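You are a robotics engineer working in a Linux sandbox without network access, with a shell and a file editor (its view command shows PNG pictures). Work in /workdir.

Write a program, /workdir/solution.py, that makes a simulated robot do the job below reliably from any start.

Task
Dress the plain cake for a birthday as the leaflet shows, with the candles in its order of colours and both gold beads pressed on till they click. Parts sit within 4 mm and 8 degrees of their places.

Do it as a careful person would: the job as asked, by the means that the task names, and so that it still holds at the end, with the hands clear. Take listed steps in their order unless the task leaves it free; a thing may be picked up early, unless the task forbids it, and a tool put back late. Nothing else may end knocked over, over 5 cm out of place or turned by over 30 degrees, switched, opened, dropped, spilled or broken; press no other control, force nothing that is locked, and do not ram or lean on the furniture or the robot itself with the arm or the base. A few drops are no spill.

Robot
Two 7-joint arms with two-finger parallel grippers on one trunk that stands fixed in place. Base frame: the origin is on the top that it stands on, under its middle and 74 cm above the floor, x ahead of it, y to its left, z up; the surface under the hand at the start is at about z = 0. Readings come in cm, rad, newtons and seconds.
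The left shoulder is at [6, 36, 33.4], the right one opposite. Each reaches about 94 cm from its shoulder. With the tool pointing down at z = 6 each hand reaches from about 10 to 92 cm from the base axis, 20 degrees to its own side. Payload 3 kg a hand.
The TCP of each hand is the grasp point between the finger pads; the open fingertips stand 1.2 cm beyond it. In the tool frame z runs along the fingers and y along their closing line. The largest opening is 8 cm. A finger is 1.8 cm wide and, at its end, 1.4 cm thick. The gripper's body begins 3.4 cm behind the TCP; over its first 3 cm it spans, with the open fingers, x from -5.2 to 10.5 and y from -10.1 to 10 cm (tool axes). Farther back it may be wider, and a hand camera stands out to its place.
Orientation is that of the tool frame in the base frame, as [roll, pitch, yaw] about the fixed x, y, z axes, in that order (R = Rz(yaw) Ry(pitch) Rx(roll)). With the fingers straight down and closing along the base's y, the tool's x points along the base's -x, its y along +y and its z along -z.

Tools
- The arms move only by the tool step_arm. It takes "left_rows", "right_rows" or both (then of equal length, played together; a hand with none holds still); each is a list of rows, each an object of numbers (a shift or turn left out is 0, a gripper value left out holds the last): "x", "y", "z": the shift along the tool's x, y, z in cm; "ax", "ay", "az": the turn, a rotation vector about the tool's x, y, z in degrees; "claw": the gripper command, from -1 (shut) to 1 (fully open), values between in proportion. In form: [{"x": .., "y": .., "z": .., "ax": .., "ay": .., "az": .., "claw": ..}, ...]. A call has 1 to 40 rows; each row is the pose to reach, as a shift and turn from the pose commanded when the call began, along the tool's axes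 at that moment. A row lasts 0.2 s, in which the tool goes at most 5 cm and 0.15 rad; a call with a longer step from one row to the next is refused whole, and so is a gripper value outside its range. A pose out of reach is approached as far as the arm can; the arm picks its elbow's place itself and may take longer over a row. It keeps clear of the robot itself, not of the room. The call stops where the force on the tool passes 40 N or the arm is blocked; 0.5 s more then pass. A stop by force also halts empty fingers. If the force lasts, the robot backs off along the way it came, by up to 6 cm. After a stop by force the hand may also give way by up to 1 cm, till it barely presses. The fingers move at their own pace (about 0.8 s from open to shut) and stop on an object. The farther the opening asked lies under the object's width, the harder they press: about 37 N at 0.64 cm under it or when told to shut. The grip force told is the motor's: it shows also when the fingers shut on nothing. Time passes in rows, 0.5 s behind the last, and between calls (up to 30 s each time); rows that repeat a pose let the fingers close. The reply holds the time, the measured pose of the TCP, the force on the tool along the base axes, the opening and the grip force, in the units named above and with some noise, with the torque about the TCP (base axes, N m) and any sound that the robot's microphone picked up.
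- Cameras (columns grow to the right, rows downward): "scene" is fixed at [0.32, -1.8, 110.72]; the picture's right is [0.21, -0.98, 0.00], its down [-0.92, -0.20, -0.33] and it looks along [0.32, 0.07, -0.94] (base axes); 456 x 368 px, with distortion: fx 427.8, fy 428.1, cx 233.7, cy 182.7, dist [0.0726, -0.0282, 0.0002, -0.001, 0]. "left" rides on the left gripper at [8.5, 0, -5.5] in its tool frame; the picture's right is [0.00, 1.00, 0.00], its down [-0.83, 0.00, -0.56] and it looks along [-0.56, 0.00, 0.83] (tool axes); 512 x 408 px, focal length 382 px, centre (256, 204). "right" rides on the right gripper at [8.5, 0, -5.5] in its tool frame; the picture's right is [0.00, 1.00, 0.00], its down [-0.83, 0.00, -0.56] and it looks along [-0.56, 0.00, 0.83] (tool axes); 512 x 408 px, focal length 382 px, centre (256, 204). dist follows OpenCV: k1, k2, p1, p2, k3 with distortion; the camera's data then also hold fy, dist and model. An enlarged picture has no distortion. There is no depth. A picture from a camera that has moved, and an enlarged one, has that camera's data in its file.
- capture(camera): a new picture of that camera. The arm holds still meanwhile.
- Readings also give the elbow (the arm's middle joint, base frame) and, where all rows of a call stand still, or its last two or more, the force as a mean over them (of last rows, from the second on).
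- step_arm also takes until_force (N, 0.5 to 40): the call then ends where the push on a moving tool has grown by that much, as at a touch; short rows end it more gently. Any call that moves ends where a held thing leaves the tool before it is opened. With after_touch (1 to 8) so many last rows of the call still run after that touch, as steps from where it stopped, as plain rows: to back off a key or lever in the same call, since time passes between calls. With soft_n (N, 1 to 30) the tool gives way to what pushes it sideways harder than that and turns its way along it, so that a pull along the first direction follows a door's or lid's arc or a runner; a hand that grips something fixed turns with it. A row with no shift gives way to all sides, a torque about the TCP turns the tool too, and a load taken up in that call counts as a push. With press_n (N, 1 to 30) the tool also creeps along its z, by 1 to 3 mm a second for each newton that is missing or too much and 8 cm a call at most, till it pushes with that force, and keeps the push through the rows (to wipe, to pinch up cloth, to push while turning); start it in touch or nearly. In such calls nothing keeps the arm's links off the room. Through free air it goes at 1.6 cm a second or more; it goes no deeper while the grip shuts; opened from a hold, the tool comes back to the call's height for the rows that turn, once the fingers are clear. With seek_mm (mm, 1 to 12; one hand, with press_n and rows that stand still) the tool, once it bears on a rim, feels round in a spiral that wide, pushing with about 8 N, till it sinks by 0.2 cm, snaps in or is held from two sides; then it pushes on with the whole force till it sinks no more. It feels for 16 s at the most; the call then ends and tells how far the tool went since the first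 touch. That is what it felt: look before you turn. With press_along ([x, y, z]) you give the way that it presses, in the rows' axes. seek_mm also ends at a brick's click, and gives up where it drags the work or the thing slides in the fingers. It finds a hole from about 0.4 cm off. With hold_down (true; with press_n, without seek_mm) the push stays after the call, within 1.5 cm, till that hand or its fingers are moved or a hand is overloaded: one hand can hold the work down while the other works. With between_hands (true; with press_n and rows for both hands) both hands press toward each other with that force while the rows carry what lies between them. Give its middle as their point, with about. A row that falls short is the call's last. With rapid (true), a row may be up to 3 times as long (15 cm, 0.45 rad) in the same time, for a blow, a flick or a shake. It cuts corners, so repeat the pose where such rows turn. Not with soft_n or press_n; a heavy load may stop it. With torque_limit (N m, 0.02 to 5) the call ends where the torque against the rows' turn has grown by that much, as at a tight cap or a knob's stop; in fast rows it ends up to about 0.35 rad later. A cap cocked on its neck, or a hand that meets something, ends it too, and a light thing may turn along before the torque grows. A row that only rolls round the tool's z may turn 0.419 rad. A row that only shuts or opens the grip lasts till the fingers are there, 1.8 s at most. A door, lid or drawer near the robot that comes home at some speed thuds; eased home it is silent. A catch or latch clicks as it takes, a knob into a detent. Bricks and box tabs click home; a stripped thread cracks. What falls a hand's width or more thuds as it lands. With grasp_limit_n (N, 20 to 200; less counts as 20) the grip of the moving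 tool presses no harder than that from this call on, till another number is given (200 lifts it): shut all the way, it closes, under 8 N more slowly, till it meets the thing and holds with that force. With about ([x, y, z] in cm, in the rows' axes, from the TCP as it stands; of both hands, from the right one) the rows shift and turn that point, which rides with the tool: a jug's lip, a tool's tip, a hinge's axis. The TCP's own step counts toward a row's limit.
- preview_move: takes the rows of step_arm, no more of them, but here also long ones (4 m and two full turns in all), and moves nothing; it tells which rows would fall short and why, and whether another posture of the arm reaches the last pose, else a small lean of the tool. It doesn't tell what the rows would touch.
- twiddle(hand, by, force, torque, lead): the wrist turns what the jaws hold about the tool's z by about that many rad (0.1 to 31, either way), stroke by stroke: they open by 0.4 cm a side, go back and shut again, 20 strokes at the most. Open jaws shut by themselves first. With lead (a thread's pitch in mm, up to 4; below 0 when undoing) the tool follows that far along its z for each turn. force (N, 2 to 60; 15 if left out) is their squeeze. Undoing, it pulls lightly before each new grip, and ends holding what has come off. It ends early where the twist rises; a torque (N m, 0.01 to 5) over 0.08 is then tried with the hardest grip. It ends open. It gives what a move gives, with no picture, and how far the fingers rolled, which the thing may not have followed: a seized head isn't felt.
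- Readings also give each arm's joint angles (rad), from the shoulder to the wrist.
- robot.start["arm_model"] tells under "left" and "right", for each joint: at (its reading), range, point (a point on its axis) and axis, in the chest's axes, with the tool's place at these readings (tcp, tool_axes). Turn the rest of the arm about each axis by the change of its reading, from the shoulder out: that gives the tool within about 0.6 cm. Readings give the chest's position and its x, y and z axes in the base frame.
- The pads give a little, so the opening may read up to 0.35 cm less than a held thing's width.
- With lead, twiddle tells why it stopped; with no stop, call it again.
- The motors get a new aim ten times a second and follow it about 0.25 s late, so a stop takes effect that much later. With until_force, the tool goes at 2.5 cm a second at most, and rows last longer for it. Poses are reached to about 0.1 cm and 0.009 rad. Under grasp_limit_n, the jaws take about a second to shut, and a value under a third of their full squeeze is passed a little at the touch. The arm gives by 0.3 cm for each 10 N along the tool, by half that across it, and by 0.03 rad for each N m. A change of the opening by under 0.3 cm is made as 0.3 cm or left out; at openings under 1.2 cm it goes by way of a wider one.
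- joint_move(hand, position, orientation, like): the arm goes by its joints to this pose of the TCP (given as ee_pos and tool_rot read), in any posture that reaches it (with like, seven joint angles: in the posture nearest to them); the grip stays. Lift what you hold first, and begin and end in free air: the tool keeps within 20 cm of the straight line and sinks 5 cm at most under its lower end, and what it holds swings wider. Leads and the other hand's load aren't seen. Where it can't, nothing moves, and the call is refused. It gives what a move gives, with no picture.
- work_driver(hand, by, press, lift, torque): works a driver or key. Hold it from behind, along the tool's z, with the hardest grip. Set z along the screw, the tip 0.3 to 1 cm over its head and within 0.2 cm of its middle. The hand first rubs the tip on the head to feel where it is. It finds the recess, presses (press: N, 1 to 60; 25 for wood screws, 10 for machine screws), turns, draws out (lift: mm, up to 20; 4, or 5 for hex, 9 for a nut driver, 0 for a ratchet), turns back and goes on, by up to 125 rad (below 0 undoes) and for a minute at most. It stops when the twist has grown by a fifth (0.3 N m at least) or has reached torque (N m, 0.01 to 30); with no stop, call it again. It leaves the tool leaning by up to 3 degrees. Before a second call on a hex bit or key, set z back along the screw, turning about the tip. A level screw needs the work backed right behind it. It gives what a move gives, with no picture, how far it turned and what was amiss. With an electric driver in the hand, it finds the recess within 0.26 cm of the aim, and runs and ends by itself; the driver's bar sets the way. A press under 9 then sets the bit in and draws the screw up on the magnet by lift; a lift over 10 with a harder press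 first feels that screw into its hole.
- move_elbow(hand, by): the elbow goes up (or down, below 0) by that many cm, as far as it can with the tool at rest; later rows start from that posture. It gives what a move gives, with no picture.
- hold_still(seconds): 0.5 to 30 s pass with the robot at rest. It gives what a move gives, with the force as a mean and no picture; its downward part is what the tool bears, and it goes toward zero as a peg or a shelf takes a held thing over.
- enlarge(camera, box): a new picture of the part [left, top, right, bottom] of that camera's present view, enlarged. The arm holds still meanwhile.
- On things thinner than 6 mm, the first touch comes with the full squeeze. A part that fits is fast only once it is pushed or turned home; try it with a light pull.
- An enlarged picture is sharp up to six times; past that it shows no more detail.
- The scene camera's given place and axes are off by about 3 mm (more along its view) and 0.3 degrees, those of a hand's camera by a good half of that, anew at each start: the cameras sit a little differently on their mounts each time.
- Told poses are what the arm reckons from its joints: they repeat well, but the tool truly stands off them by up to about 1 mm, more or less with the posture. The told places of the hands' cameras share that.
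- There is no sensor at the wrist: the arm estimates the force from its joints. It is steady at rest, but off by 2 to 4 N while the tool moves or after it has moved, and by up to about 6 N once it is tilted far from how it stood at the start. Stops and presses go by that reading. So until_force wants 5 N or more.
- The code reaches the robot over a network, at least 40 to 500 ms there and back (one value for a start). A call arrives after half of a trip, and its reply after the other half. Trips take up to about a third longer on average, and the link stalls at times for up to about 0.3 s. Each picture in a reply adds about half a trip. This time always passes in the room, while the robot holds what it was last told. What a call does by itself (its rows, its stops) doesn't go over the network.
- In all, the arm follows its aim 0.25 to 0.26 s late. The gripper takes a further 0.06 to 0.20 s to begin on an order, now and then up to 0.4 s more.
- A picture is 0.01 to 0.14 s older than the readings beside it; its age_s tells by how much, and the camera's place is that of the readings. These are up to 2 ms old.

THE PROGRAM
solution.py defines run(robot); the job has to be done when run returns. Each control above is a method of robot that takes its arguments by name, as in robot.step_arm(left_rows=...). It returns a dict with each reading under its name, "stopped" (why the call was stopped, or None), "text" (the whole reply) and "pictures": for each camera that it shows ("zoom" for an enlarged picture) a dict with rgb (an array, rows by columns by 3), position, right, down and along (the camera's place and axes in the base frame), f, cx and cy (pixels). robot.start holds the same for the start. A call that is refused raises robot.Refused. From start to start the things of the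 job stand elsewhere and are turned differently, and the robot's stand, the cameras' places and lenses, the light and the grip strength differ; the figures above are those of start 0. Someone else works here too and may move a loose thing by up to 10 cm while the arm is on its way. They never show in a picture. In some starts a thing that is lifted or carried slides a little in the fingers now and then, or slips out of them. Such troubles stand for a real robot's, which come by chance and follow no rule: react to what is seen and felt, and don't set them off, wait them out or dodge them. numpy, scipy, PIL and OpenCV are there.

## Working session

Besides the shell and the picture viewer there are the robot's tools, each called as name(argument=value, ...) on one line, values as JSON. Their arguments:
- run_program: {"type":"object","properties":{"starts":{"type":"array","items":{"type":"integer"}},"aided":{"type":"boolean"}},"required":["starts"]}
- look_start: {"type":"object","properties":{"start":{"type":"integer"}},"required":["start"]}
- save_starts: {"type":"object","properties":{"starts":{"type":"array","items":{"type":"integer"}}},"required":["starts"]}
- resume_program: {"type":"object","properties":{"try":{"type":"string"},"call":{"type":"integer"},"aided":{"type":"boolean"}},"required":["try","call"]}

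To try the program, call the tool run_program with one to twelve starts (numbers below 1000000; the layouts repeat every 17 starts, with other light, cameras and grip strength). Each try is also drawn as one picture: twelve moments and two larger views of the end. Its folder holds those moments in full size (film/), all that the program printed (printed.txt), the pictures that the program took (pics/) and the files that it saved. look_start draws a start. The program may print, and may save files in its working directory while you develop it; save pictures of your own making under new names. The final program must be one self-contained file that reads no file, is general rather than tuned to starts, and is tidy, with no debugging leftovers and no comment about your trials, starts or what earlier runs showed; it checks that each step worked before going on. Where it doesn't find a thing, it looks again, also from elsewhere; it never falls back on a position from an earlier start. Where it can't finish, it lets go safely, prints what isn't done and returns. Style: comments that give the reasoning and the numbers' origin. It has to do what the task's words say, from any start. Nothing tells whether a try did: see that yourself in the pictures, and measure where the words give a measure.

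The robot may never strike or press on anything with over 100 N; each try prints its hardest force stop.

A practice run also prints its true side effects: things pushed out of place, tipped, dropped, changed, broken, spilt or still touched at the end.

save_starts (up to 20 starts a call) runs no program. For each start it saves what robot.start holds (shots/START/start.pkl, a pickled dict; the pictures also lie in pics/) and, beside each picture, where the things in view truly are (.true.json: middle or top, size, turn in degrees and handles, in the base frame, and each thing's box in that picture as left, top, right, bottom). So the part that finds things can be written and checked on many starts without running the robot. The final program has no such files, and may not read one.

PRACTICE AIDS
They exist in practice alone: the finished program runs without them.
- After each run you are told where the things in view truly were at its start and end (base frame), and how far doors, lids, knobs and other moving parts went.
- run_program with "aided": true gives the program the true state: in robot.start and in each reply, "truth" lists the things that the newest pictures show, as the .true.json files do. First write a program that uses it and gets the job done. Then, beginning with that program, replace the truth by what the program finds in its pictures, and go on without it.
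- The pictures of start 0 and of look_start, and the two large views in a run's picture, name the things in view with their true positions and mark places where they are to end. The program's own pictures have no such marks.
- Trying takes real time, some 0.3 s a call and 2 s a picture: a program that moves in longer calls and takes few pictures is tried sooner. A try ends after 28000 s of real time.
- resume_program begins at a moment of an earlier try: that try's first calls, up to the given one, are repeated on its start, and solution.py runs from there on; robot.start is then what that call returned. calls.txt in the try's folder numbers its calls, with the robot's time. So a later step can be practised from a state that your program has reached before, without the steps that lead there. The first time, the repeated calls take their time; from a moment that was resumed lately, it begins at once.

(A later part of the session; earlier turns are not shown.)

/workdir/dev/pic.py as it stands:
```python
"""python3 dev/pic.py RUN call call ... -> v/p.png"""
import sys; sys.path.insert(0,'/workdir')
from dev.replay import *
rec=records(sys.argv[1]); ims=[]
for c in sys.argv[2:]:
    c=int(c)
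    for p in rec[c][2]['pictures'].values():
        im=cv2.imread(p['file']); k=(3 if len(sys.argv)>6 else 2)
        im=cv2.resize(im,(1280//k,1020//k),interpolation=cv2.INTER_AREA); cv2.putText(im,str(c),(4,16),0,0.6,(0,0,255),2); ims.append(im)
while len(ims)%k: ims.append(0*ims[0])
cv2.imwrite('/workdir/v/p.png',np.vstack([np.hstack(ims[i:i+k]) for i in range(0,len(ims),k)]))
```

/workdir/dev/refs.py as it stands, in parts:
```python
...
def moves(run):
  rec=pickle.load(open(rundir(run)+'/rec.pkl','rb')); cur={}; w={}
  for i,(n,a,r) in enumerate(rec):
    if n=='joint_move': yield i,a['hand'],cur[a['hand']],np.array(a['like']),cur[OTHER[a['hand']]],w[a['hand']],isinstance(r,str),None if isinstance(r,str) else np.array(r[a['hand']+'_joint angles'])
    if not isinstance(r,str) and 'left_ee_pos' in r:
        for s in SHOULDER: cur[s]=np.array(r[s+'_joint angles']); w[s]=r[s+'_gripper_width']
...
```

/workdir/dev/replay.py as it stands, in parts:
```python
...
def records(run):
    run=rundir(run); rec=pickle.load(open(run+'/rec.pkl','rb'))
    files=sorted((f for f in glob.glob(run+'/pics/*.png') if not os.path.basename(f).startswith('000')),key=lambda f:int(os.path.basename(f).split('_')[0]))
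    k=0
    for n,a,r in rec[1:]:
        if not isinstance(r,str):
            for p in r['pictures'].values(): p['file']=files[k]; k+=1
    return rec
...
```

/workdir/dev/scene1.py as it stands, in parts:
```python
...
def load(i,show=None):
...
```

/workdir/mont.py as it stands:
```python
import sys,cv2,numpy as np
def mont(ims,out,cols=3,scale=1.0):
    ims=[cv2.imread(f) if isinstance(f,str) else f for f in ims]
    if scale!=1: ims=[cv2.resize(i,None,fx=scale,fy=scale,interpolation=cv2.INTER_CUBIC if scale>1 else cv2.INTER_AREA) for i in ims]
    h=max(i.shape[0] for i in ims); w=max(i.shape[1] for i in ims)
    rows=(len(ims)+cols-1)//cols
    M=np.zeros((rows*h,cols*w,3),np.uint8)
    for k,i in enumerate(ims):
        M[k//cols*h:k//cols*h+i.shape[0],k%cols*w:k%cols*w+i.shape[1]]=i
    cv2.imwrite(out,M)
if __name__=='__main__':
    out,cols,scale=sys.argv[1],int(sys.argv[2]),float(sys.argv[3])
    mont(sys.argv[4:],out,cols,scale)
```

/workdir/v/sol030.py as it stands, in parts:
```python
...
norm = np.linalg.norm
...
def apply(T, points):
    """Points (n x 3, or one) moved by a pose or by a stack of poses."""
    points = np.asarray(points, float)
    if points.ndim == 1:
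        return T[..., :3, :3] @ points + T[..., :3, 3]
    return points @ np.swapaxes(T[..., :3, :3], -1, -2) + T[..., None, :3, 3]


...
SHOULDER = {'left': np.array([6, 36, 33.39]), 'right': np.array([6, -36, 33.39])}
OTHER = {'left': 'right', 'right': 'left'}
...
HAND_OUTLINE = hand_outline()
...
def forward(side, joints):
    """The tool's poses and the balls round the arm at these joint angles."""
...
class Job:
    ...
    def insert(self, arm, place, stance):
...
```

```bash
cd /workdir && f() { awk -v a=$2 -v b=$3 '$1>=a && $1<=b' runs/030_start$1/log.txt | grep -v -e "examine.*\[\]$" | cut -c1-150 | sed 's/  */ /g'; }; grep -n -e TROUBLE -e STOPPED runs/030_start[1356]/log.txt | cut -c1-130 | sed 's/  */ /g; s/runs.030_//; s/.log.txt:[0-9]*//'
```

```text
start1: 393 522 36 TROUBLE in pick there is no way to take the holder
start1: 657 926 58 STOPPED step_arm stopped in row 12 (left hand): the force on the tool changed by as 
start1: 659 929 58 TROUBLE in insert it did not go in
start1: 664 934 59 TROUBLE in insert the left hand needs a new plan
start3: 138 180 27 TROUBLE in study the banner is no longer where it was
start3: 356 482 43 TROUBLE in pick the right arm refused: it found no way there; nothing moved
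start3: 401 547 48 TROUBLE in pick the right arm refused: it found no way there; nothing moved
start3: 487 687 58 TROUBLE in pick the right arm refused: it found no way there; nothing moved
start3: 506 716 61 TROUBLE in pick the right arm refused: it found no way there; nothing moved
start5: 279 349 37 TROUBLE in pick there is no way to take the holder
start5: 305 390 39 STOPPED step_arm stopped in row 4 (left hand): the force on the tool changed by as m
start5: 593 804 55 STOPPED step_arm stopped in row 3 (left hand): the force on the tool changed by as m
start5: 595 806 55 TROUBLE in insert the left hand fell short
start5: 600 816 55 STOPPED step_arm stopped in row 2 (left hand): the force on the tool changed by as m
start5: 658 899 58 STOPPED step_arm stopped in row 3 (left hand): the force on the tool changed by as m
start5: 660 902 58 TROUBLE in insert it did not go in
start5: 671 917 59 STOPPED step_arm stopped in row 4 (left hand): the force on the tool changed by as m
start5: 675 921 59 TROUBLE in insert it is not seen to sit right
start5: 678 924 59 TROUBLE in study the candle is no longer where it was
start5: 696 943 63 TROUBLE in pick there is no way to take the candle
start5: 705 960 70 TROUBLE in pick there is no way to take the candle
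start6: 206 302 26 TROUBLE in insert it did not go in
start6: 211 307 26 TROUBLE in insert the left hand needs a new plan
start6: 256 358 28 TROUBLE in study the bead is no longer where it was
start6: 295 399 36 TROUBLE in study the bead is no longer where it was
start6: 328 430 44 TROUBLE in study the bead is no longer where it was
start6: 360 480 47 TROUBLE in study the bead is no longer where it was
start6: 390 535 49 TROUBLE in study the bead is no longer where it was
start6: 396 547 50 TROUBLE in pick there is no way to take the holder
start6: 402 560 51 TROUBLE in pick there is no way to take the holder
start6: 530 789 60 TROUBLE in pick the holder has moved
start6: 536 800 61 TROUBLE in study the holder is no longer where it was
start6: 568 843 65 TROUBLE in pick the left arm refused: it found no way there; nothing moved
start6: 587 875 66 TROUBLE in pick the left arm refused: it found no way there; nothing moved
start6: 610 908 68 TROUBLE in pick the left arm refused: it found no way there; nothing moved
start6: 629 937 70 TROUBLE in pick the left arm refused: it found no way there; nothing moved
start6: 646 964 72 TROUBLE in pick the left arm refused: it found no way there; nothing moved
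```

```bash
cd /workdir && f() { awk -v a=$2 -v b=$3 '$1>=a && $1<=b' runs/030_start$1/log.txt | grep -v -e "examine.*\[\]$" | cut -c1-150 | sed 's/  */ /g'; }; f 1 640 668; echo; f 5 580 740
```

```text
 640 903 58 follow candle True d [-0.01 -0.01 0.01] [38.53 16.41 4.29] t1 s0.76 e3.7 err [ 0.03 -0.09 -0.11] t0
 642 907 58 shut_on -> 0.96 of 0.94
 645 911 58 insert left [ 32.4 -13.9 14.1] p0 y-20
 650 917 58 see_load -> True s0.73 d[-0.07 0.01 -0.04] a1.2 err [ 0.14 -0.03 -0.04] t1
 650 917 58 follow holder True d [ 0.01 0.02 -0. ] [ 32.3 -13.9 7.24] t0 s0.69 e4.5 err [ 0. -0. -0.06] t0
 653 921 58 see_load -> True s0.75 d[ 0.02 0.01 -0.01] a4.2 err [-0.01 -0.08 -0.09] t0
 655 922 58 see_load -> True s0.70 d[-0. 0. 0.01] a4.2 err [ 0.06 -0.03 -0.08] t5
 657 926 58 STOPPED step_arm stopped in row 12 (left hand): the force on the tool changed by as much as was asked; the commanded pose now lies o
 657 926 58 push_home -> (np.False_, array([ 0.03, -0.06, 1.09]), array([ 0. , 0.3, -0.4]))
 659 929 58 TROUBLE in insert it did not go in
 660 930 58 insert left [ 32.2 -14. 14.1] p4 y50
 663 933 59 see_load -> True s0.71 d[-0.19 0. 0.02] a0.8 err [ 0.14 0.13 -0.08] t5
 663 933 59 follow holder True d [ 0.01 -0.01 -0. ] [ 32.3 -13.93 7.25] t0 s0.76 e5.3 err [ 0. -0.03 -0.05] t0
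 664 934 59 TROUBLE in insert the left hand needs a new plan
 665 936 59 insert left [ 32.2 -13.9 14.1] p1 y-30
 668 939 59 see_load -> True s0.73 d[-0.2 0. 0.04] a0.9 err [ 0.22 -0.15 -0.11] t2
 668 939 59 follow holder True d [ 0.03 -0.01 -0. ] [ 32.32 -13.93 7.25] t0 s0.69 e4.3 err [ 0.02 -0.03 -0.05] t0

 581 787 54 follow candle True d [ 0. -0. 0.01] [38.5 26.4 4.38] t0 s0.81 e4.3 err [-0. -0.1 -0.02] t0
 583 791 54 shut_on -> 0.97 of 0.94
 586 795 54 insert left [33.5 2.1 13.8] p0 y-122
 591 801 55 see_load -> True s0.65 d[-0.13 -0. 0. ] a3.2 err [-0.15 -0.21 1.6 ] t0
 591 801 55 follow holder True d [-0.12 -0.07 0.02] [33.34 1.95 7.29] t0 s0.76 e5.1 err [-0.06 -0.05 -0.01] t0
 593 804 55 STOPPED step_arm stopped in row 3 (left hand): the force on the tool changed by as much as was asked; the commanded pose now lies on
 595 806 55 TROUBLE in insert the left hand fell short
 596 808 55 lay_down left [18.9 6. 6.2] p3 y-30
 600 816 55 STOPPED step_arm stopped in row 2 (left hand): the force on the tool changed by as much as was asked; the commanded pose now lies on
 603 819 55 pick candle
 603 819 55 study candle [18.93 6. 5.13] t0 s0.65 e2.5
 605 822 55 go_look -> left [22.3 4.1 22.2] p34 y-30
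 611 834 56 go_look -> right [18.5 6.3 17.9] p14 y-30
 615 839 56 go_look -> right [20.5 0.1 17.3] p4 y90
 616 839 56 study -> [20.57 5.24 0.47] t90 s0.52 e5.6 err [-1.23 0.64 -0.03] t90
 616 839 57 picking -> right [18.7 6.2 1.4] p0 y-29 held [1.5 0. 0.9] a90 rise [1.01 3.35 3.5 ]
 622 848 57 follow candle True d [0.02 0.04 0.02] [20.59 5.27 0.48] t90 s0.48 e1.2 err [-1.21 0.67 -0.02] t90
 624 850 57 follow candle True d [ 0.02 -0.01 0.02] [20.61 5.26 0.5 ] t90 s0.47 e1.4 err [-1.19 0.66 -0. ] t90
 626 854 57 shut_on -> 0.85 of 0.95
 629 857 57 hand_over right
 637 871 58 follow candle True d [ 0.45 -0.13 0.55] [44.64 1.42 52.26] t27 s0.65 e2.4 err [ 0.04 -0.58 -0.74] t26
 639 873 58 follow candle True d [-0.05 0.15 0.13] [44.58 1.57 52.39] t27 s0.58 e2.8 err [-0.02 -0.43 -0.61] t26
 641 877 58 shut_on -> 0.96 of 0.94
 646 885 58 insert left [33.2 2.1 13.9] p10 y-42
 650 889 58 see_load -> True s0.79 d[-0.12 0. -0.02] a2.9 err [ 0.33 -0.34 -0.7 ] t4
 650 889 58 follow holder True d [-0.03 -0.02 -0.01] [33.44 2. 7.27] t0 s0.64 e3.7 err [ 0.04 -0.1 -0.03] t0
 653 892 58 see_load -> True s0.86 d[ 0.19 0.01 -0.22] a0.7 err [ 0.08 -0.06 -0.64] t7
 655 894 58 see_load -> True s0.83 d[ 0.14 -0. -0.34] a4.0 err [ 0.08 -0.14 -0.41] t4
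 658 899 58 STOPPED step_arm stopped in row 3 (left hand): the force on the tool changed by as much as was asked; the commanded pose now lies on
 658 899 58 push_home -> (np.False_, array([-0.04, 0.02, 0.69]), array([-0.1, -1.5, 4.2]))
 660 902 58 TROUBLE in insert it did not go in
 661 903 58 insert left [33.3 1.8 13.6] p6 y-122
 664 907 58 see_load -> True s0.83 d[ 0.23 0. -0.38] a2.5 err [ 0.03 -0.04 -0.46] t10
 664 907 59 follow holder True d [-0.05 0.02 0.01] [33.41 2.03 7.28] t0 s0.65 e4.7 err [ 0.01 -0.07 -0.02] t0
 667 911 59 see_load -> True s0.83 d[ 0.21 0. -0.38] a2.1 err [-0.02 -0.11 -0.46] t8
 669 913 59 see_load -> True s0.83 d[ 0.22 0. -0.38] a2.2 err [-0.01 -0.08 -0.46] t8
 671 917 59 STOPPED step_arm stopped in row 4 (left hand): the force on the tool changed by as much as was asked; the commanded pose now lies on
 671 917 59 push_home -> (np.True_, array([0.02, 0.05, 0.56]), array([-0.1, -0.6, 2.8]))
 675 921 59 follow candle False d [0. 0. 0.] [33.41 2.03 11.43] t0 s0.00 e0.0 err ?
 675 921 59 sits -> ('blue candle', False, '[33.41 2.03 11.43] t0 s0.00 e0.0', array([0., 0., 0.]), 'err ?')
 675 921 59 TROUBLE in insert it is not seen to sit right
 675 921 59 pick candle
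 675 921 59 study candle [33.41 2.03 11.43] t0 s0.00 e0.0
 677 924 59 go_look -> left [30.6 -0.7 28.5] p34 y-135
 678 924 59 TROUBLE in study the candle is no longer where it was
 680 928 59 go_look -> left [34.6 22.5 40.6] p34 y-90
 684 931 60 go_look -> left [32.4 27.8 34. ] p14 y-15
 687 934 60 go_look -> left [37.2 1. 40.2] p34 y-15
 690 934 61 examine -> blue [32.38 0.46 7.5 ] ['[31.97 -0.37 7.94] t90 s0.71 e4.1']
 690 934 61 pick candle
 690 934 61 study candle [31.97 -0.37 7.94] t90 s0.71 e4.1
 692 938 61 go_look -> left [35.7 -1.3 25. ] p34 y-15
 695 943 62 go_look -> left [35.3 5.7 24. ] p6 y-120
 696 943 62 study -> [31.32 -1.17 8.67] t89 s0.59 e9.0 err [-0.08 -0.07 -0.93] t90
 696 943 63 picking -> None
 696 943 63 TROUBLE in pick there is no way to take the candle
 696 943 63 pick candle
 696 943 63 study candle [31.32 -1.17 8.67] t89 s0.59 e9.0
 700 951 63 go_look -> right [34.7 -3.1 25.7] p34 y-30
 704 960 63 go_look -> right [35.4 5.7 24.4] p6 y-120
 705 960 64 study -> [31.33 -1.33 9.4 ] t90 s0.83 e12.5 err [-0.07 -0.23 -0.2 ] t90
 705 960 64 picking -> None
 705 960 70 TROUBLE in pick there is no way to take the candle
 705 960 70 pick candle
 705 960 70 study candle [31.33 -1.33 9.4 ] t90 s0.83 e12.5
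 709 977 70 go_look -> left [35.1 -0.3 26.4] p34 y15
 712 983 71 go_look -> left [35.4 5.8 25. ] p6 y-120
 713 983 71 study -> [31.29 -1.2 9.71] t90 s0.82 e13.2 err [-0.11 -0.1 0.11] t90
 713 983 72 picking -> right [32. 0.3 10.6] p14 y-122 held [2.08 0. 0.54] a100 rise [ 0. 0. 12.5]
 718 994 72 follow candle True d [ 0.15 0.07 -0.02] [31.43 -1.13 9.69] t90 s0.83 e6.9 err [ 0.03 -0.03 0.09] t90
 720 999 72 follow candle True d [-0.01 -0.02 -0.05] [31.42 -1.16 9.64] t90 s0.85 e5.5 err [ 0.02 -0.06 0.04] t90
 722 1003 72 shut_on -> 0.87 of 0.95
 725 1007 73 hand_over right
 732 1016 73 follow candle True d [-0.03 0.01 0.02] [42.98 1.48 50.6 ] t44 s0.80 e2.6 err [ 0.08 -0.12 -0. ] t44
 734 1019 73 follow candle True d [-0.01 0. 0.01] [42.97 1.48 50.61] t44 s0.67 e2.6 err [ 0.07 -0.12 0.01] t44
 736 1023 73 shut_on -> 0.96 of 0.94
```

```bash
cd /workdir && cat dev/fits.py dev/replay.py; python3 dev/fits.py 030_start5 581 591 606 612 616 650
```

```text
"""Replays a run with its own program and collects every final fit: [(call, what, kindname, view, estimate, screens, truth)]"""
import sys; sys.path.insert(0,'/workdir')
from dev.replay import *
def collect(run,upto=10**9):
    G=program(run,True); out=[]; D=G['_D']
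    f0=G['Thing'].follow
    def follow(s,view,screens,*a,**k):
        r=f0(s,view,screens,*a,**k); out.append((D.n,'follow',getattr(getattr(s,'kind',0),'name','cake'),view,s.estimate,screens,D.truth,r)); return r
    G['Thing'].follow=follow
    s0=G['Job'].see_load
    def see(s,arm,view,screens):
        r=s0(s,arm,view,screens); out.append((D.n,'load',arm.part.kind.name,view,arm.held.moved(arm.tool),screens,D.truth,r)); return r
    G['Job'].see_load=see
    play(run,G,upto); return G,out
def overlay(view,e,screens=(),k=1.25,text='',crop=None):
    im=cv2.resize(np.ascontiguousarray(view.rgb[:,:,::-1]),None,fx=k,fy=k,interpolation=cv2.INTER_CUBIC)
    for p in e.in_view(view,screens)[1]: cv2.circle(im,tuple(np.round(((p+.5)*k-.5)*16).astype(int)),14,(0,0,255) if e.shape.reach<6 else (255,0,0),-1,cv2.LINE_AA,4)
    cv2.putText(im,text,(4,16),0,0.55,(255,0,0),2); return im
def sheet(ims,k=2):
    while len(ims)%k: ims=ims+[0*ims[0]]
    cv2.imwrite('/workdir/v/p.png',np.vstack([np.hstack(ims[i:i+k]) for i in range(0,len(ims),k)]))
if __name__=='__main__':
    want=[int(c) for c in sys.argv[2:]]; G,out=collect(sys.argv[1],max(want)); ims=[]; k=1.25 if len(want)<5 else 0.833
    for c in want:
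        es=[o for o in out if o[0]==c]; view=es[0][3]
        im=cv2.resize(np.ascontiguousarray(view.rgb[:,:,::-1]),None,fx=k,fy=k,interpolation=cv2.INTER_CUBIC)
        for o in es:
            for p in o[4].in_view(view,o[5])[1]: cv2.circle(im,tuple(np.round(((p+.5)*k-.5)*16).astype(int)),14,(0,160,0) if o[1]=='load' else (255,0,0),-1,cv2.LINE_AA,4)
        cv2.putText(im,str(c),(4,16),0,0.55,(0,0,255),2); ims.append(im)
    sheet(ims,2 if len(want)<5 else 3)
"""python3 dev/replay.py RUN [own]: re-runs src (or the run's own solution.py) on the recorded replies."""
import sys,glob,pickle,os,re
sys.path.insert(0,'/workdir'); sys.path.insert(0,'/workdir/dev')
import cv2,numpy as np
class End(BaseException): pass
def rundir(r):
    if r=='last': return sorted(glob.glob('/workdir/runs/*'),key=lambda s:int(os.path.basename(s).split('_')[0]))[-1]
    return r if os.path.isdir(r) else glob.glob('/workdir/runs/*%s'%r)[-1]
def records(run):
    run=rundir(run); rec=pickle.load(open(run+'/rec.pkl','rb'))
    files=sorted((f for f in glob.glob(run+'/pics/*.png') if not os.path.basename(f).startswith('000')),key=lambda f:int(os.path.basename(f).split('_')[0]))
    k=0
    for n,a,r in rec[1:]:
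        if not isinstance(r,str):
            for p in r['pictures'].values(): p['file']=files[k]; k+=1
    return rec
def filled(p):
    if p['rgb'] is None: p['rgb']=cv2.imread(p['file'])[:,:,::-1].copy()
    return p
class Replay:
    class Refused(Exception): pass
    def __init__(s,run,upto=10**9):
        s.rec=records(run); s.start=s.rec[0][2]; s.i=0; s.upto=upto
    def __getattr__(s,name):
        def call(**k):
            s.i+=1
            if s.i>=len(s.rec) or s.i>s.upto: raise End('end')
            n,a,r=s.rec[s.i]
            if n!=name: raise End('diverged at %d: %s for %s'%(s.i,name,n))
            if isinstance(r,str): raise s.Refused(r)
            return {**r,'pictures':{c:filled(dict(p)) for c,p in r['pictures'].items()}}
        return call
def program(run,own=True):
    G={}
    if own: exec(compile(open(rundir(run)+'/solution.py').read(),rundir(run)+'/solution.py','exec'),G)
    else:
        for f in sorted(glob.glob('/workdir/src/p*.py'))+['/workdir/dev/hooks.py']: exec(compile(open(f).read(),f,'exec'),G)
    G['_D'].quiet=True; G['print']=lambda *a,**k: print(*a,**k) if 'file' in k else None; G['_D'].f=open('/workdir/v/replay.txt','w'); return G
def play(run,G,upto=10**9):
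    """Returns the local variables of each frame at the moment of call upto+1."""
    try: G['run'](Replay(run,upto))
    except End as e:
        while isinstance(e.__context__,End): e=e.__context__
        print(e); tb=e.__traceback__; F={}
        while tb: F[tb.tb_frame.f_code.co_name]=dict(tb.tb_frame.f_locals); tb=tb.tb_next
        return F
if __name__=='__main__':
    play(sys.argv[1],program(sys.argv[1],'own' in sys.argv))
endTraceback (most recent call last):
  File "/workdir/dev/fits.py", line 25, in <module>
    es=[o for o in out if o[0]==c]; view=es[0][3]
                                         ~~^^^
IndexError: list index out of range
```

```bash
cd /workdir && python3 dev/pic.py 030_start5 581 591 606 612 616 650 && cp v/p.png v/p1.png && python3 dev/fits.py 030_start5 591 622 650 655
```

```text
end
```

View /workdir/v/p1.png

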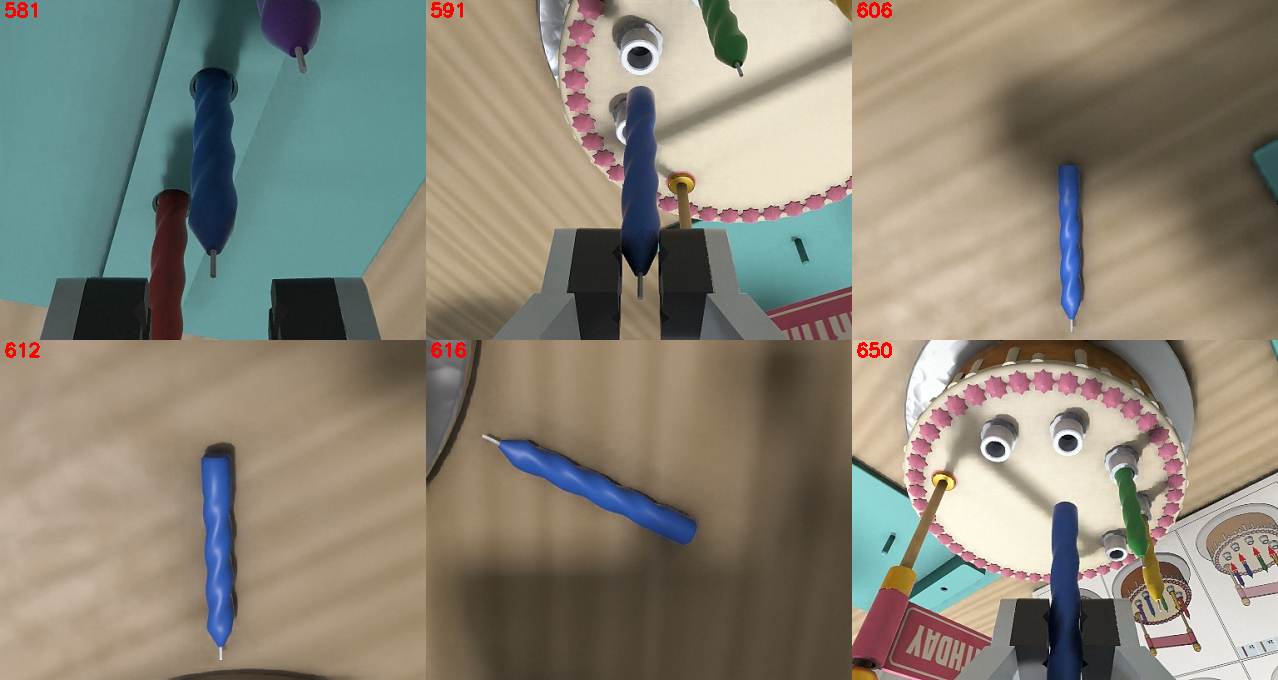

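View /workdir/v/p.png

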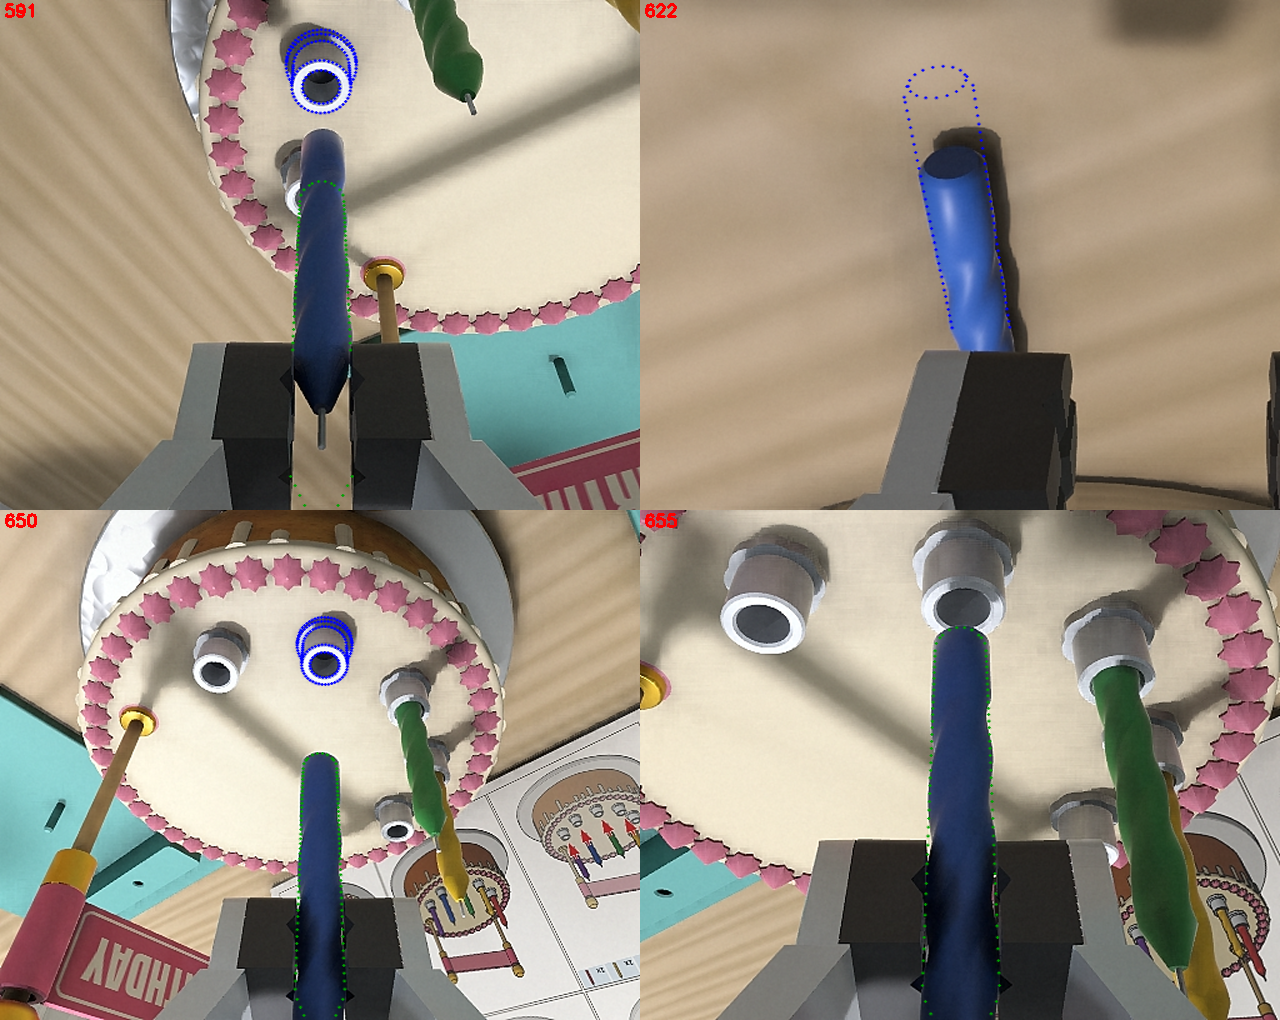

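```bash
cd /workdir && f() { awk -v a=$2 -v b=$3 '$1>=a && $1<=b' runs/030_start$1/log.txt | grep -v -e "examine.*\[\]$" -e go_look | cut -c1-140 | sed 's/  */ /g'; }; f 6 183 258 | head -36; echo; f 6 525 650 | uniq -f3 -c | cut -c6-| head -40; f 3 130 150; grep -h "study ->" runs/030*/log.txt runs/029*/log.txt | sed 's/.* s0\.\([0-9]*\) .*/\1/' | sort -n | tr '\n' ' '
```

```text
 204 299 26 press_bead -> (False, np.float64(-0.7053326751522384))
 206 302 26 TROUBLE in insert it did not go in
 207 303 26 insert left [22.1 1. 20.9] p15 y-159
 210 306 26 see_load -> True s0.75 d[0.01 0.01 0.01] a6.9 err [-0.01 -0.1 0.02] t7
 210 306 26 follow pole True d [ 0.01 -0.15 0. ] [21.88 0.97 12.71] t1 s0.73 e2.0 err [-0.12 -0.03 0.01] t0
 211 307 26 TROUBLE in insert the left hand needs a new plan
 212 308 26 insert left [21.9 0.9 20.9] p3 y-129
 215 311 27 see_load -> True s0.75 d[-0.01 0.01 0.06] a2.4 err [ 0.01 -0.13 0.06] t5
 215 311 27 follow pole True d [ 0.05 -0.19 0.01] [21.92 0.93 12.71] t1 s0.57 e1.2 err [-0.08 -0.07 0.01] t0
 218 315 27 see_load -> True s0.58 d[-0.01 0.01 0.05] a2.9 err [ 0.03 -0.13 0.01] t4
 220 316 27 see_load -> True s0.57 d[-0.02 0.01 0.06] a3.2 err [-0. -0.11 0.01] t5
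 238 336 27 HEARD heard: snap
 239 337 27 press_bead -> (True, np.float64(-0.5319098898076682))
 243 342 27 follow bead True d [ 0.16 -0.09 -0.09] [22.09 0.73 20.13] t0 s0.65 e1.9 err [-0.11 -0.17 -0.07] t0
 243 342 27 sits -> ('bead on the left pole', True, '[22.09 0.73 20.13] t0 s0.65 e1.9', array([ 0.16, -0.09, -0.09]), 'err [-0.11 -0.
 243 342 27 fill ===== bead on the right pole
 243 342 27 pick bead
 243 342 27 study bead [35.07 42.04 0.77] t6 s0.81 e2.9
 256 358 28 TROUBLE in study the bead is no longer where it was

 1  525 778 59 study -> [ 22.28 -19.99 1.13] t101 s0.71 e9.4 err [ 0.08 -0.09 0.03] t100
 1  525 778 60 picking -> left [ 23.2 -20.8 1.9] p19 y-43 held [-0.75 0. 0.24] a120 rise [0. 0. 3.5]
 1  529 788 60 follow holder False d [0. 0. 0.] [ 22.28 -19.99 1.13] t101 s0.71 e9.4 err ?
 1  530 789 60 TROUBLE in pick the holder has moved
 1  530 789 60 pick holder
 1  530 789 60 study holder [ 22.28 -19.99 1.13] t101 s0.71 e9.4
 1  536 800 61 TROUBLE in study the holder is no longer where it was
 1  540 804 61 examine -> gold [ 26.19 -30.66 0.7 ] ['[ 26.29 -30.81 1.52] t2 s0.83 e3.2']
 1  542 804 62 examine -> white [ 15.53 -13.54 0. ] ['[ 15.54 -13.7 1.05] t100 s0.77 e5.5']
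 1  542 804 62 pick holder
 1  542 804 62 study holder [ 15.54 -13.7 1.05] t100 s0.77 e5.5
 1  552 826 63 study -> [ 15.65 -13.89 1.14] t101 s0.70 e10.2 err [-0.05 -0.09 0.04] t100
 1  552 826 64 picking -> left [ 15.7 -15. 2.1] p13 y-75 held [-0.85 0. 0.45] a110 rise [0. 0. 3.5]
 9  553 826 64 REFUSED joint_move it found no way there; nothing moved
 1  568 843 65 TROUBLE in pick the left arm refused: it found no way there; nothing moved
 1  568 843 65 pick holder
 1  568 843 65 study holder [ 15.65 -13.89 1.14] t101 s0.70 e10.2
 1  581 866 66 study -> [ 15.63 -13.85 1.13] t101 s0.71 e10.4 err [-0.07 -0.05 0.03] t100
 1  581 866 66 picking -> left [ 15.7 -14.9 2. ] p14 y-75 held [-0.85 0. 0.45] a110 rise [0. 0. 3.5]
 3  583 871 66 REFUSED joint_move it found no way there; nothing moved
 1  587 875 66 TROUBLE in pick the left arm refused: it found no way there; nothing moved
 1  587 875 66 pick holder
 1  587 875 66 study holder [ 15.63 -13.85 1.13] t101 s0.71 e10.4
 1  600 896 67 study -> [ 15.67 -13.85 1.13] t100 s0.69 e10.1 err [-0.03 -0.05 0.03] t100
 1  600 896 68 picking -> left [ 15.8 -14.9 2. ] p14 y-76 held [-0.85 0. 0.45] a110 rise [0. 0. 3.5]
 6  601 896 68 REFUSED joint_move it found no way there; nothing moved
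 1  610 908 68 TROUBLE in pick the left arm refused: it found no way there; nothing moved
 1  610 908 68 pick holder
 1  610 908 68 study holder [ 15.67 -13.85 1.13] t100 s0.69 e10.1
 1  623 929 69 study -> [ 15.67 -13.87 1.13] t101 s0.71 e10.4 err [-0.03 -0.07 0.03] t100
 1  623 929 70 picking -> left [ 15.8 -14.9 2. ] p14 y105 held [0.85 0. 0.45] a110 rise [0. 0. 3.5]
 3  625 933 70 REFUSED joint_move it found no way there; nothing moved
 1  629 937 70 TROUBLE in pick the left arm refused: it found no way there; nothing moved
 1  629 937 70 pick holder
 1  629 937 70 study holder [ 15.67 -13.87 1.13] t101 s0.71 e10.4
 1  642 958 71 study -> [ 15.67 -13.89 1.13] t101 s0.70 e10.2 err [-0.03 -0.09 0.03] t100
 1  642 958 71 picking -> left [ 15.7 -15. 2. ] p14 y104 held [0.85 0. 0.45] a110 rise [0. 0. 3.5]
 2  644 962 72 REFUSED joint_move it found no way there; nothing moved
 1  646 964 72 TROUBLE in pick the left arm refused: it found no way there; nothing moved
 1  646 964 72 fill ===== holder 4
 138 180 27 TROUBLE in study the banner is no longer where it was
 145 189 30 pick banner
 145 189 30 study banner [ 30.32 -20.58 2.24] t1 s0.82 e46.4
52 53 56 56 59 59 59 60 61 61 62 65 65 66 66 66 66 66 66 66 66 67 68 68 68 68 68 68 69 69 69 69 69 69 69 69 69 70 70 70 70 70 70 70 70 71 71 71 71 71 71 71 71 71 71 71 71 71 71 71 71 72 72 72 72 72 72 72 73 73 73 73 73 73 73 73 73 73 74 74 74 74 75 75 75 75 75 75 75 75 75 76 76 76 76 76 76 76 76 77 77 77 77 77 77 78 78 78 78 78 78 78 79 79 80 80 80 80 80 80 80 80 81 81 81 81 81 81 81 81 81 81 81 81 81 82 82 83 83 83 83 83 83 84 85 85 86 
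```

```bash
cd /workdir && f() { awk -v a=$2 -v b=$3 '$1>=a && $1<=b' runs/030_start$1/log.txt | grep -v -e "examine.*\[\]$" -e go_look | cut -c1-140 | sed 's/  */ /g'; }; f 6 160 204 | tail -16; grep -h "press_bead" runs/03*/log.txt runs/029*/log.txt | cut -c1-90 | sed 's/.*(\(True\|False\|np.True_\), np.float64(\(.....\).*/\1 \2/' | tr '\n' ';'; python3 - <<'E'
import sys; sys.path.insert(0,'/workdir')
from dev.replay import *
rec=records('030_start6')
for c in list(range(176,207))+list(range(220,240)):
    n,a,r=rec[c]
    if not isinstance(r,str) and 'left_ee_pos' in r: print(c,n,r['left_ee_pos'],r['left_wrist_force'],r['left_gripper_width'])
E
```

```text
 163 246 25 study -> [ 14.22 -20.67 0.89] t3 s0.80 e6.1 err [-0.08 -0.07 -0.01] t0
 163 246 26 picking -> left [ 14.2 -20.6 1.6] p7 y-90 held [0.13 0. 1.54] a10 rise [0. 0. 3.5]
 167 253 26 follow bead True d [ 0.05 0.04 -0.02] [ 14.26 -20.62 0.87] t4 s0.71 e2.2 err [-0.04 -0.02 -0.03] t0
 169 255 26 follow bead True d [-0. -0.02 -0.08] [ 14.26 -20.64 0.8 ] t4 s0.62 e1.7 err [-0.04 -0.04 -0.1 ] t0
 171 260 26 shut_on -> 1.56 of 1.71
 174 263 26 insert left [22. 1.1 20.9] p10 y171
 178 270 26 see_load -> True s0.70 d[0.02 0.01 0.01] a4.3 err [ 0.05 -0.14 0.02] t4
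 178 270 26 follow pole True d [ 0.04 -0.14 -0.01] [21.91 0.98 12.7 ] t1 s0.75 e2.1 err [ 0.01 -0.02 0. ] t0
 181 274 26 see_load -> True s0.52 d[0. 0.01 0.01] a5.2 err [ 0.02 -0.06 0.06] t9
 204 299 26 press_bead -> (False, np.float64(-0.7053326751522384))
True 0.014;True -0.04;True -0.09;True -0.04;True -0.00;True -0.20;True 0.039;True -0.16;True -0.60;False -0.70;True -0.53;True -0.08;True -0.05;True -0.08;True 0.004;True 0.034;True 0.017;True -0.01;True -0.00;True -0.16;True -0.05;True -0.09;176 joint_move [21.96, 1.05, 25.92] [1.1, 2.0, 1.3] 1.56
177 hold_still [21.97, 1.07, 25.92] [1.0, 1.9, 1.3] 1.56
179 step_arm [22.08, 0.9, 23.75] [-0.7, -0.3, 0.7] 1.56
180 step_arm [22.12, 0.91, 22.14] [0.2, -0.1, 1.1] 1.56
182 step_arm [22.15, 0.89, 21.81] [-0.4, -0.3, 1.3] 1.56
183 step_arm [22.13, 0.89, 21.64] [-0.1, -0.2, 1.3] 1.56
184 step_arm [22.14, 0.88, 21.38] [-0.4, 0.4, 0.9] 1.56
185 step_arm [22.16, 0.89, 21.27] [-0.6, 0.3, 0.8] 1.56
186 step_arm [22.15, 0.89, 21.18] [-0.3, 0.9, 0.9] 1.56
187 step_arm [22.19, 0.87, 21.07] [-0.6, 0.8, 3.2] 1.56
188 step_arm [22.22, 0.86, 21.0] [-0.7, 0.9, 4.6] 1.56
189 step_arm [22.14, 0.91, 20.89] [-0.3, 0.9, 4.7] 1.56
190 step_arm [22.15, 0.94, 20.77] [-0.2, 0.7, 4.0] 1.56
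191 step_arm [22.21, 0.87, 20.71] [-0.2, 0.4, 5.2] 1.56
192 step_arm [22.12, 0.87, 20.54] [0.5, 0.5, 4.8] 1.56
193 step_arm [22.16, 0.85, 20.48] [0.6, 0.5, 5.4] 1.56
194 step_arm [22.19, 0.92, 20.4] [0.6, 0.2, 6.5] 1.56
195 step_arm [22.2, 0.87, 20.33] [0.2, 0.4, 7.7] 1.56
196 step_arm [22.17, 0.83, 20.27] [0.1, 0.9, 9.0] 1.56
197 step_arm [22.21, 0.85, 20.17] [0.2, 1.0, 10.4] 1.56
198 step_arm [22.19, 0.83, 20.14] [0.3, 1.0, 12.3] 1.56
199 step_arm [22.3, 0.78, 20.08] [0.1, 1.2, 14.7] 1.56
200 step_arm [22.33, 0.72, 20.06] [0.0, 1.2, 17.1] 1.56
201 step_arm [22.3, 0.72, 20.03] [0.2, 1.0, 19.9] 1.56
202 step_arm [22.31, 0.72, 20.03] [0.2, 0.9, 19.8] 1.56
203 step_arm [22.35, 0.71, 19.96] [0.4, 0.9, 23.1] 1.56
204 step_arm [22.22, 0.91, 20.18] [1.3, 0.3, 8.8] 1.56
205 step_arm [22.16, 0.94, 23.44] [1.7, 0.6, -0.4] 1.56
206 step_arm [22.16, 0.96, 25.58] [1.2, 1.6, -2.4] 1.56
221 step_arm [22.18, 1.06, 22.19] [0.0, 2.0, 0.1] 1.56
222 step_arm [22.18, 1.15, 21.95] [0.1, 0.9, 0.3] 1.56
223 step_arm [22.19, 1.12, 21.68] [0.0, 1.2, 0.3] 1.56
224 step_arm [22.19, 1.13, 21.4] [0.3, 1.6, 0.9] 1.56
225 step_arm [22.18, 1.14, 21.29] [0.3, 1.2, 1.3] 1.56
226 step_arm [22.2, 1.13, 21.14] [0.3, 1.1, 1.6] 1.56
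227 step_arm [22.21, 1.11, 21.08] [0.3, 1.1, 1.9] 1.56
228 step_arm [22.24, 1.09, 21.05] [0.6, 1.3, 3.9] 1.56
229 step_arm [22.29, 1.09, 20.97] [0.6, 1.7, 4.7] 1.56
230 step_arm [22.27, 1.11, 20.81] [0.4, 1.2, 5.2] 1.56
231 step_arm [22.23, 1.05, 20.7] [0.6, 1.2, 6.2] 1.56
232 step_arm [22.23, 1.14, 20.56] [0.5, 0.9, 5.6] 1.56
233 step_arm [22.21, 1.11, 20.49] [0.8, 0.8, 6.3] 1.56
234 step_arm [22.23, 1.08, 20.41] [0.5, 0.9, 7.6] 1.56
235 step_arm [22.25, 1.07, 20.35] [0.7, 1.0, 8.9] 1.56
236 step_arm [22.31, 1.13, 20.27] [0.4, 1.3, 10.6] 1.56
237 step_arm [22.25, 1.06, 20.23] [0.3, 1.4, 11.0] 1.56
238 step_arm [22.34, 1.04, 20.13] [0.4, 2.3, 13.1] 1.56
239 step_arm [22.29, 1.1, 20.41] [0.2, 2.2, 10.0] 1.56
```

```bash
cd /workdir && cat v/t3.py; cat build.py; ls dev; python3 - <<'E'
import pickle,numpy as np
m=pickle.load(open('/workdir/data/moves.pkl','rb')); print(len(m)); print(m[0])
E
```

```text
import sys; sys.path.insert(0,'/workdir/dev')
from lib import *
import glob
rows=[]
for run in sys.argv[1:]:
  for f in sorted(glob.glob('/workdir/runs/%s*/rec.pkl'%run)):
    rec=pickle.load(open(f,'rb')); q={}
    for i,(n,k,r) in enumerate(rec):
        if n=='joint_move':
            s=k['hand']; rows.append((f.split('/')[-2],i,s,q[s],np.array(k['like']),q[OTHER[s]],r if isinstance(r,str) else None, None if isinstance(r,str) else np.array(r[s+'_joint angles'])))
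        if isinstance(r,dict) and 'left_joint angles' in r: q={s:np.array(r[s+'_joint angles']) for s in OTHER}
pickle.dump(rows,open('/workdir/data/moves.pkl','wb'))
print(len(rows))
seen=set()
for run,i,s,a,b,o,r,e in rows:
    if r:
        key=(s,tuple(b.round(1)))
        if key in seen: continue
        seen.add(key)
        print(run[2:],i,s[0],a.round(2),b.round(2),forward(s,b)[0][:3,3].round(0),'d%.2f'%np.abs(a-b).max(),r[:25] if 'no way there' not in r else '')
import sys,glob
s=''.join(open(f).read() for f in sorted(glob.glob('/workdir/src/p*.py')))
if 'dev' in sys.argv: s+='\n\n'+open('/workdir/dev/hooks.py').read()
for a in sys.argv[1:]:
    if a.endswith('.py'): s+='\n\n'+open(a).read()
compile(s,'solution.py','exec')
open('/workdir/solution.py','w').write(s); print(s.count('\n'),'lines')
base0.py
board1.py
cake1.py
cake2.py
calib.py
candle.py
col1.py
dbg.py
ds.py
fcol.py
fing.py
fing2.py
fing3.py
fing4.py
fing5.py
fits.py
hooks.py
kin0.py
leaf1.py
lib.py
parts1.py
pic.py
plan1.py
plan2.py
probe1.py
probe2.py
probe3.py
refine.py
refs.py
replay.py
route1.py
scene1.py
state.py
t.py
t2.py
util.py
v1.py
views.py
1223
('028_start0', 3, 'left', array([ 0.126, -0.346,  0.112,  2.087,  0.037,  1.4  ,  0.225]), array([-0.45024321, -0.62499819, -0.06763365,  2.44265838, -0.10745741,
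        1.66578895, -0.18994631]), array([ 0.168, -0.192,  0.094,  1.934,  0.019,  1.4  ,  0.257]), None, array([-0.457, -0.625, -0.063,  2.443, -0.106,  1.665, -0.194]))
```

```bash
cd /workdir && python3 v/t3.py 028 029 030 > /dev/null; cat > v/t4.py <<'E'
import sys; sys.path.insert(0,'/workdir/dev')
from lib import *
m=pickle.load(open('/workdir/data/moves.pkl','rb'))
# features of the goal of short refused moves and of all accepted goals
def feats(s,q):
    tool,balls=forward(s,q)
    mast=(np.hypot(balls[:,0],balls[:,1])-balls[:,3]).min()
    hand=apply(tool,HAND_OUTLINE[:,:3]); hm=np.hypot(hand[:,0],hand[:,1]).min()
    o=SHOULDER[OTHER[s]]
    sh=(norm(balls[:,:3]-o,axis=1)-balls[:,3]).min()
    ped=(np.hypot(*(balls[:,:2]-o[:2]).T)-balls[:,3]).min()
    hp=np.hypot(*(hand[:,:2]-o[:2]).T).min()
    own=np.hypot(*(hand[:,:2]-SHOULDER[s][:2]).T).min()
    return np.array([mast,hm,sh,ped,hp,own]),tool[:3,3]
ok=np.array([feats(s,b)[0] for run,i,s,a,b,o,r,e in m if not r])
print('ok percentiles'); print(np.percentile(ok,[0,0.5,1,3,10],axis=0).round(1))
seen=set()
for run,i,s,a,b,o,r,e in m:
    if r and np.abs(a-b).max()<0.4:
        key=(s,tuple(b.round(1)))
        if key in seen: continue
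        seen.add(key); f,p=feats(s,b); f0,_=feats(s,a)
        print(run[2:],i,s[0],p.round(0),f.round(0),f0.round(0),b.round(1))
E
python3 v/t4.py
```

```text
ok percentiles
[[ 4.7  6.4 12.  11.  10.1  0.5]
 [ 5.1  7.8 14.2 13.3 11.4 12.6]
 [ 5.1  8.6 14.8 13.8 11.6 14.8]
 [ 5.7 10.1 15.9 14.9 12.9 18. ]
 [ 9.5 12.4 19.5 18.9 16.5 20.5]]
8_start0 320 l [31. -7. 27.] [ 6. 14. 12. 11. 20. 40.] [ 5. 11. 13. 13. 21. 35.] [ 1.1  0.5  0.4  2.  -1.2  2.  -3.5]
8_start0 1010 l [ 15. -13.  27.] [ 5. 12. 17. 13. 13. 46.] [ 6. 12. 15. 13. 13. 45.] [ 0.4  0.1  1.1  2.1 -0.2  1.2 -3.1]
9_start0 304 l [28. -2. 25.] [ 5. 11. 13. 13. 22. 35.] [11. 21. 19. 17. 28. 40.] [ 1.   0.6  0.5  2.1 -1.2  2.2 -3.6]
9_start12 283 r [26. 28. 13.] [13. 27. 14. 14. 16. 56.] [14. 26. 16. 16. 15. 54.] [ 1.   0.6  0.3  1.8 -0.2  0.7 -1.2]
9_start12 287 r [26. 30. 18.] [13. 28. 14. 13. 16. 58.] [13. 29. 19. 14. 16. 57.] [ 1.   0.6  0.3  1.7 -0.2  0.9 -1.4]
9_start12 290 r [25. 31.  9.] [11. 30. 12. 11. 14. 59.] [17. 35. 25. 25. 31. 56.] [ 1.1  0.8  0.2  1.6 -0.2  0.8 -1.8]
9_start12 350 l [ 22. -19.  25.] [10. 19. 20. 19. 14. 47.] [15. 22. 23. 23. 19. 47.] [ 1.   0.2  0.3  2.1 -0.   0.9  0.5]
9_start7 339 r [28. 27. 16.] [12. 28. 15. 14. 13. 56.] [16. 33. 23. 22. 23. 55.] [ 1.1  0.6  0.2  1.8 -0.3  0.8  1.4]
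9_start7 808 r [28. 27. 16.] [12. 28. 15. 14. 13. 56.] [13. 30. 25. 22. 22. 54.] [ 1.1  0.5  0.2  1.8 -0.3  0.8  1.4]
0_start3 356 r [25. 32.  9.] [11. 30. 13. 13. 11. 59.] [11. 31. 14. 14. 11. 59.] [1.1 0.8 0.1 1.6 0.4 0.8 1.5]
0_start3 401 r [24. 32.  9.] [16. 30. 14. 14. 13. 59.] [15. 31. 17. 17. 20. 58.] [ 0.8  0.9  0.5  1.6 -0.3  0.8 -1. ]
0_start3 487 r [24. 32.  9.] [13. 29. 14. 13. 14. 57.] [15. 31. 17. 17. 20. 58.] [ 1.   0.8  0.3  1.7  0.2  0.6 -1.2]
0_start3 506 r [24. 32.  9.] [10. 31. 13. 13. 15. 60.] [14. 30. 15. 14. 16. 59.] [ 1.2  0.8  0.1  1.5  0.4  0.9 -1.9]
0_start4 251 l [ 10. -26.  11.] [ 6. 13. 15. 13.  9. 47.] [12. 21. 21. 20. 15. 48.] [ 0.9  0.6  0.6  2.2  0.3  0.  -0.9]
0_start4 282 l [ 10. -26.   7.] [ 5. 13. 16. 13.  9. 47.] [11. 23. 17. 17. 15. 52.] [ 1.   0.6  0.5  2.2  0.7 -0.  -1.3]
0_start4 311 l [ 16. -17.  23.] [ 6. 12. 14. 12. 14. 45.] [ 5. 12. 16. 14. 15. 45.] [ 0.7  0.2  0.7  2.2 -0.4  0.9 -0.3]
0_start4 320 l [ 17. -24.  16.] [11. 17. 13. 13. 11. 50.] [ 9. 13. 15. 15. 13. 46.] [ 0.6  0.5  0.8  2.1 -0.6  0.6 -0.2]
0_start4 321 l [ 15. -20.  24.] [ 8. 13. 16. 15. 13. 46.] [ 9. 13. 15. 15. 13. 46.] [ 0.1  0.5  1.3  2.2 -0.6  0.8 -0.1]
0_start4 351 r [18. 16. 10.] [ 7. 13. 14. 14. 13. 43.] [ 7. 12. 15. 14. 15. 43.] [ 1.   0.4  0.3  2.2 -0.5  0.7 -0.8]
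0_start4 415 r [18. 16. 10.] [ 9. 14. 13. 13. 15. 45.] [ 8. 12. 15. 15. 16. 43.] [ 0.8  0.5  0.6  2.2 -0.6  0.8 -0.4]
0_start4 452 r [18. 17. 10.] [11. 14. 13. 13. 15. 45.] [ 9. 12. 15. 15. 16. 43.] [ 0.3  0.8  1.1  2.1 -1.   1.1 -0.1]
0_start4 827 l [ 16. -24.  39.] [ 8.  9. 25. 21. 14. 42.] [13. 14. 28. 24. 16. 42.] [ 0.5 -0.1  0.7  2.3 -1.  -0.2  0.3]
0_start6 558 l [ 17. -16.   9.] [ 8. 13. 14. 13. 15. 44.] [ 9. 14. 14. 14. 16. 45.] [ 1.   0.4  0.3  2.2 -0.4  0.7 -0.3]
0_start6 562 l [ 18. -14.  11.] [ 7. 14. 14. 14. 14. 41.] [ 7. 13. 16. 15. 16. 40.] [ 1.1  0.4  0.3  2.2 -0.4  0.8  0.2]
0_start6 568 l [ 16. -15.   7.] [ 7. 13. 13. 12. 11. 42.] [16. 24. 26. 26. 22. 45.] [ 1.1  0.5  0.3  2.2 -0.4  0.7  0.4]
0_start6 587 l [ 16. -15.   7.] [ 7. 13. 13. 12. 11. 42.] [16. 21. 17. 17. 15. 48.] [ 0.8  0.5  0.6  2.2 -0.7  0.8  0.6]
0_start6 606 l [ 16. -14.   7.] [ 9. 12. 14. 13. 16. 43.] [ 9. 12. 14. 14. 16. 43.] [ 0.6  0.6  0.8  2.1 -0.7  0.9 -0. ]
0_start6 610 l [ 16. -15.   7.] [ 9. 13. 13. 12. 11. 42.] [24. 33. 26. 26. 26. 53.] [ 0.5  0.7  0.9  2.1 -0.9  1.   0.7]
0_start6 629 l [ 16. -15.   7.] [ 7. 15. 13. 12. 11. 47.] [11. 22. 17. 17. 15. 50.] [ 1.1  0.5  0.3  2.2 -0.5  0.7 -2.7]
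0_start6 646 l [ 16. -15.   7.] [ 8. 15. 13. 12. 11. 47.] [21. 27. 24. 24. 21. 54.] [ 0.7  0.6  0.7  2.2 -0.7  0.8 -2.6]
0_start6 754 l [39. 42. 15.] [30. 45. 69. 65. 76. 18.] [28. 46. 67. 63. 78. 15.] [ 0.6 -0.  -1.4  2.9 -1.6 -0.4 -0.3]
```

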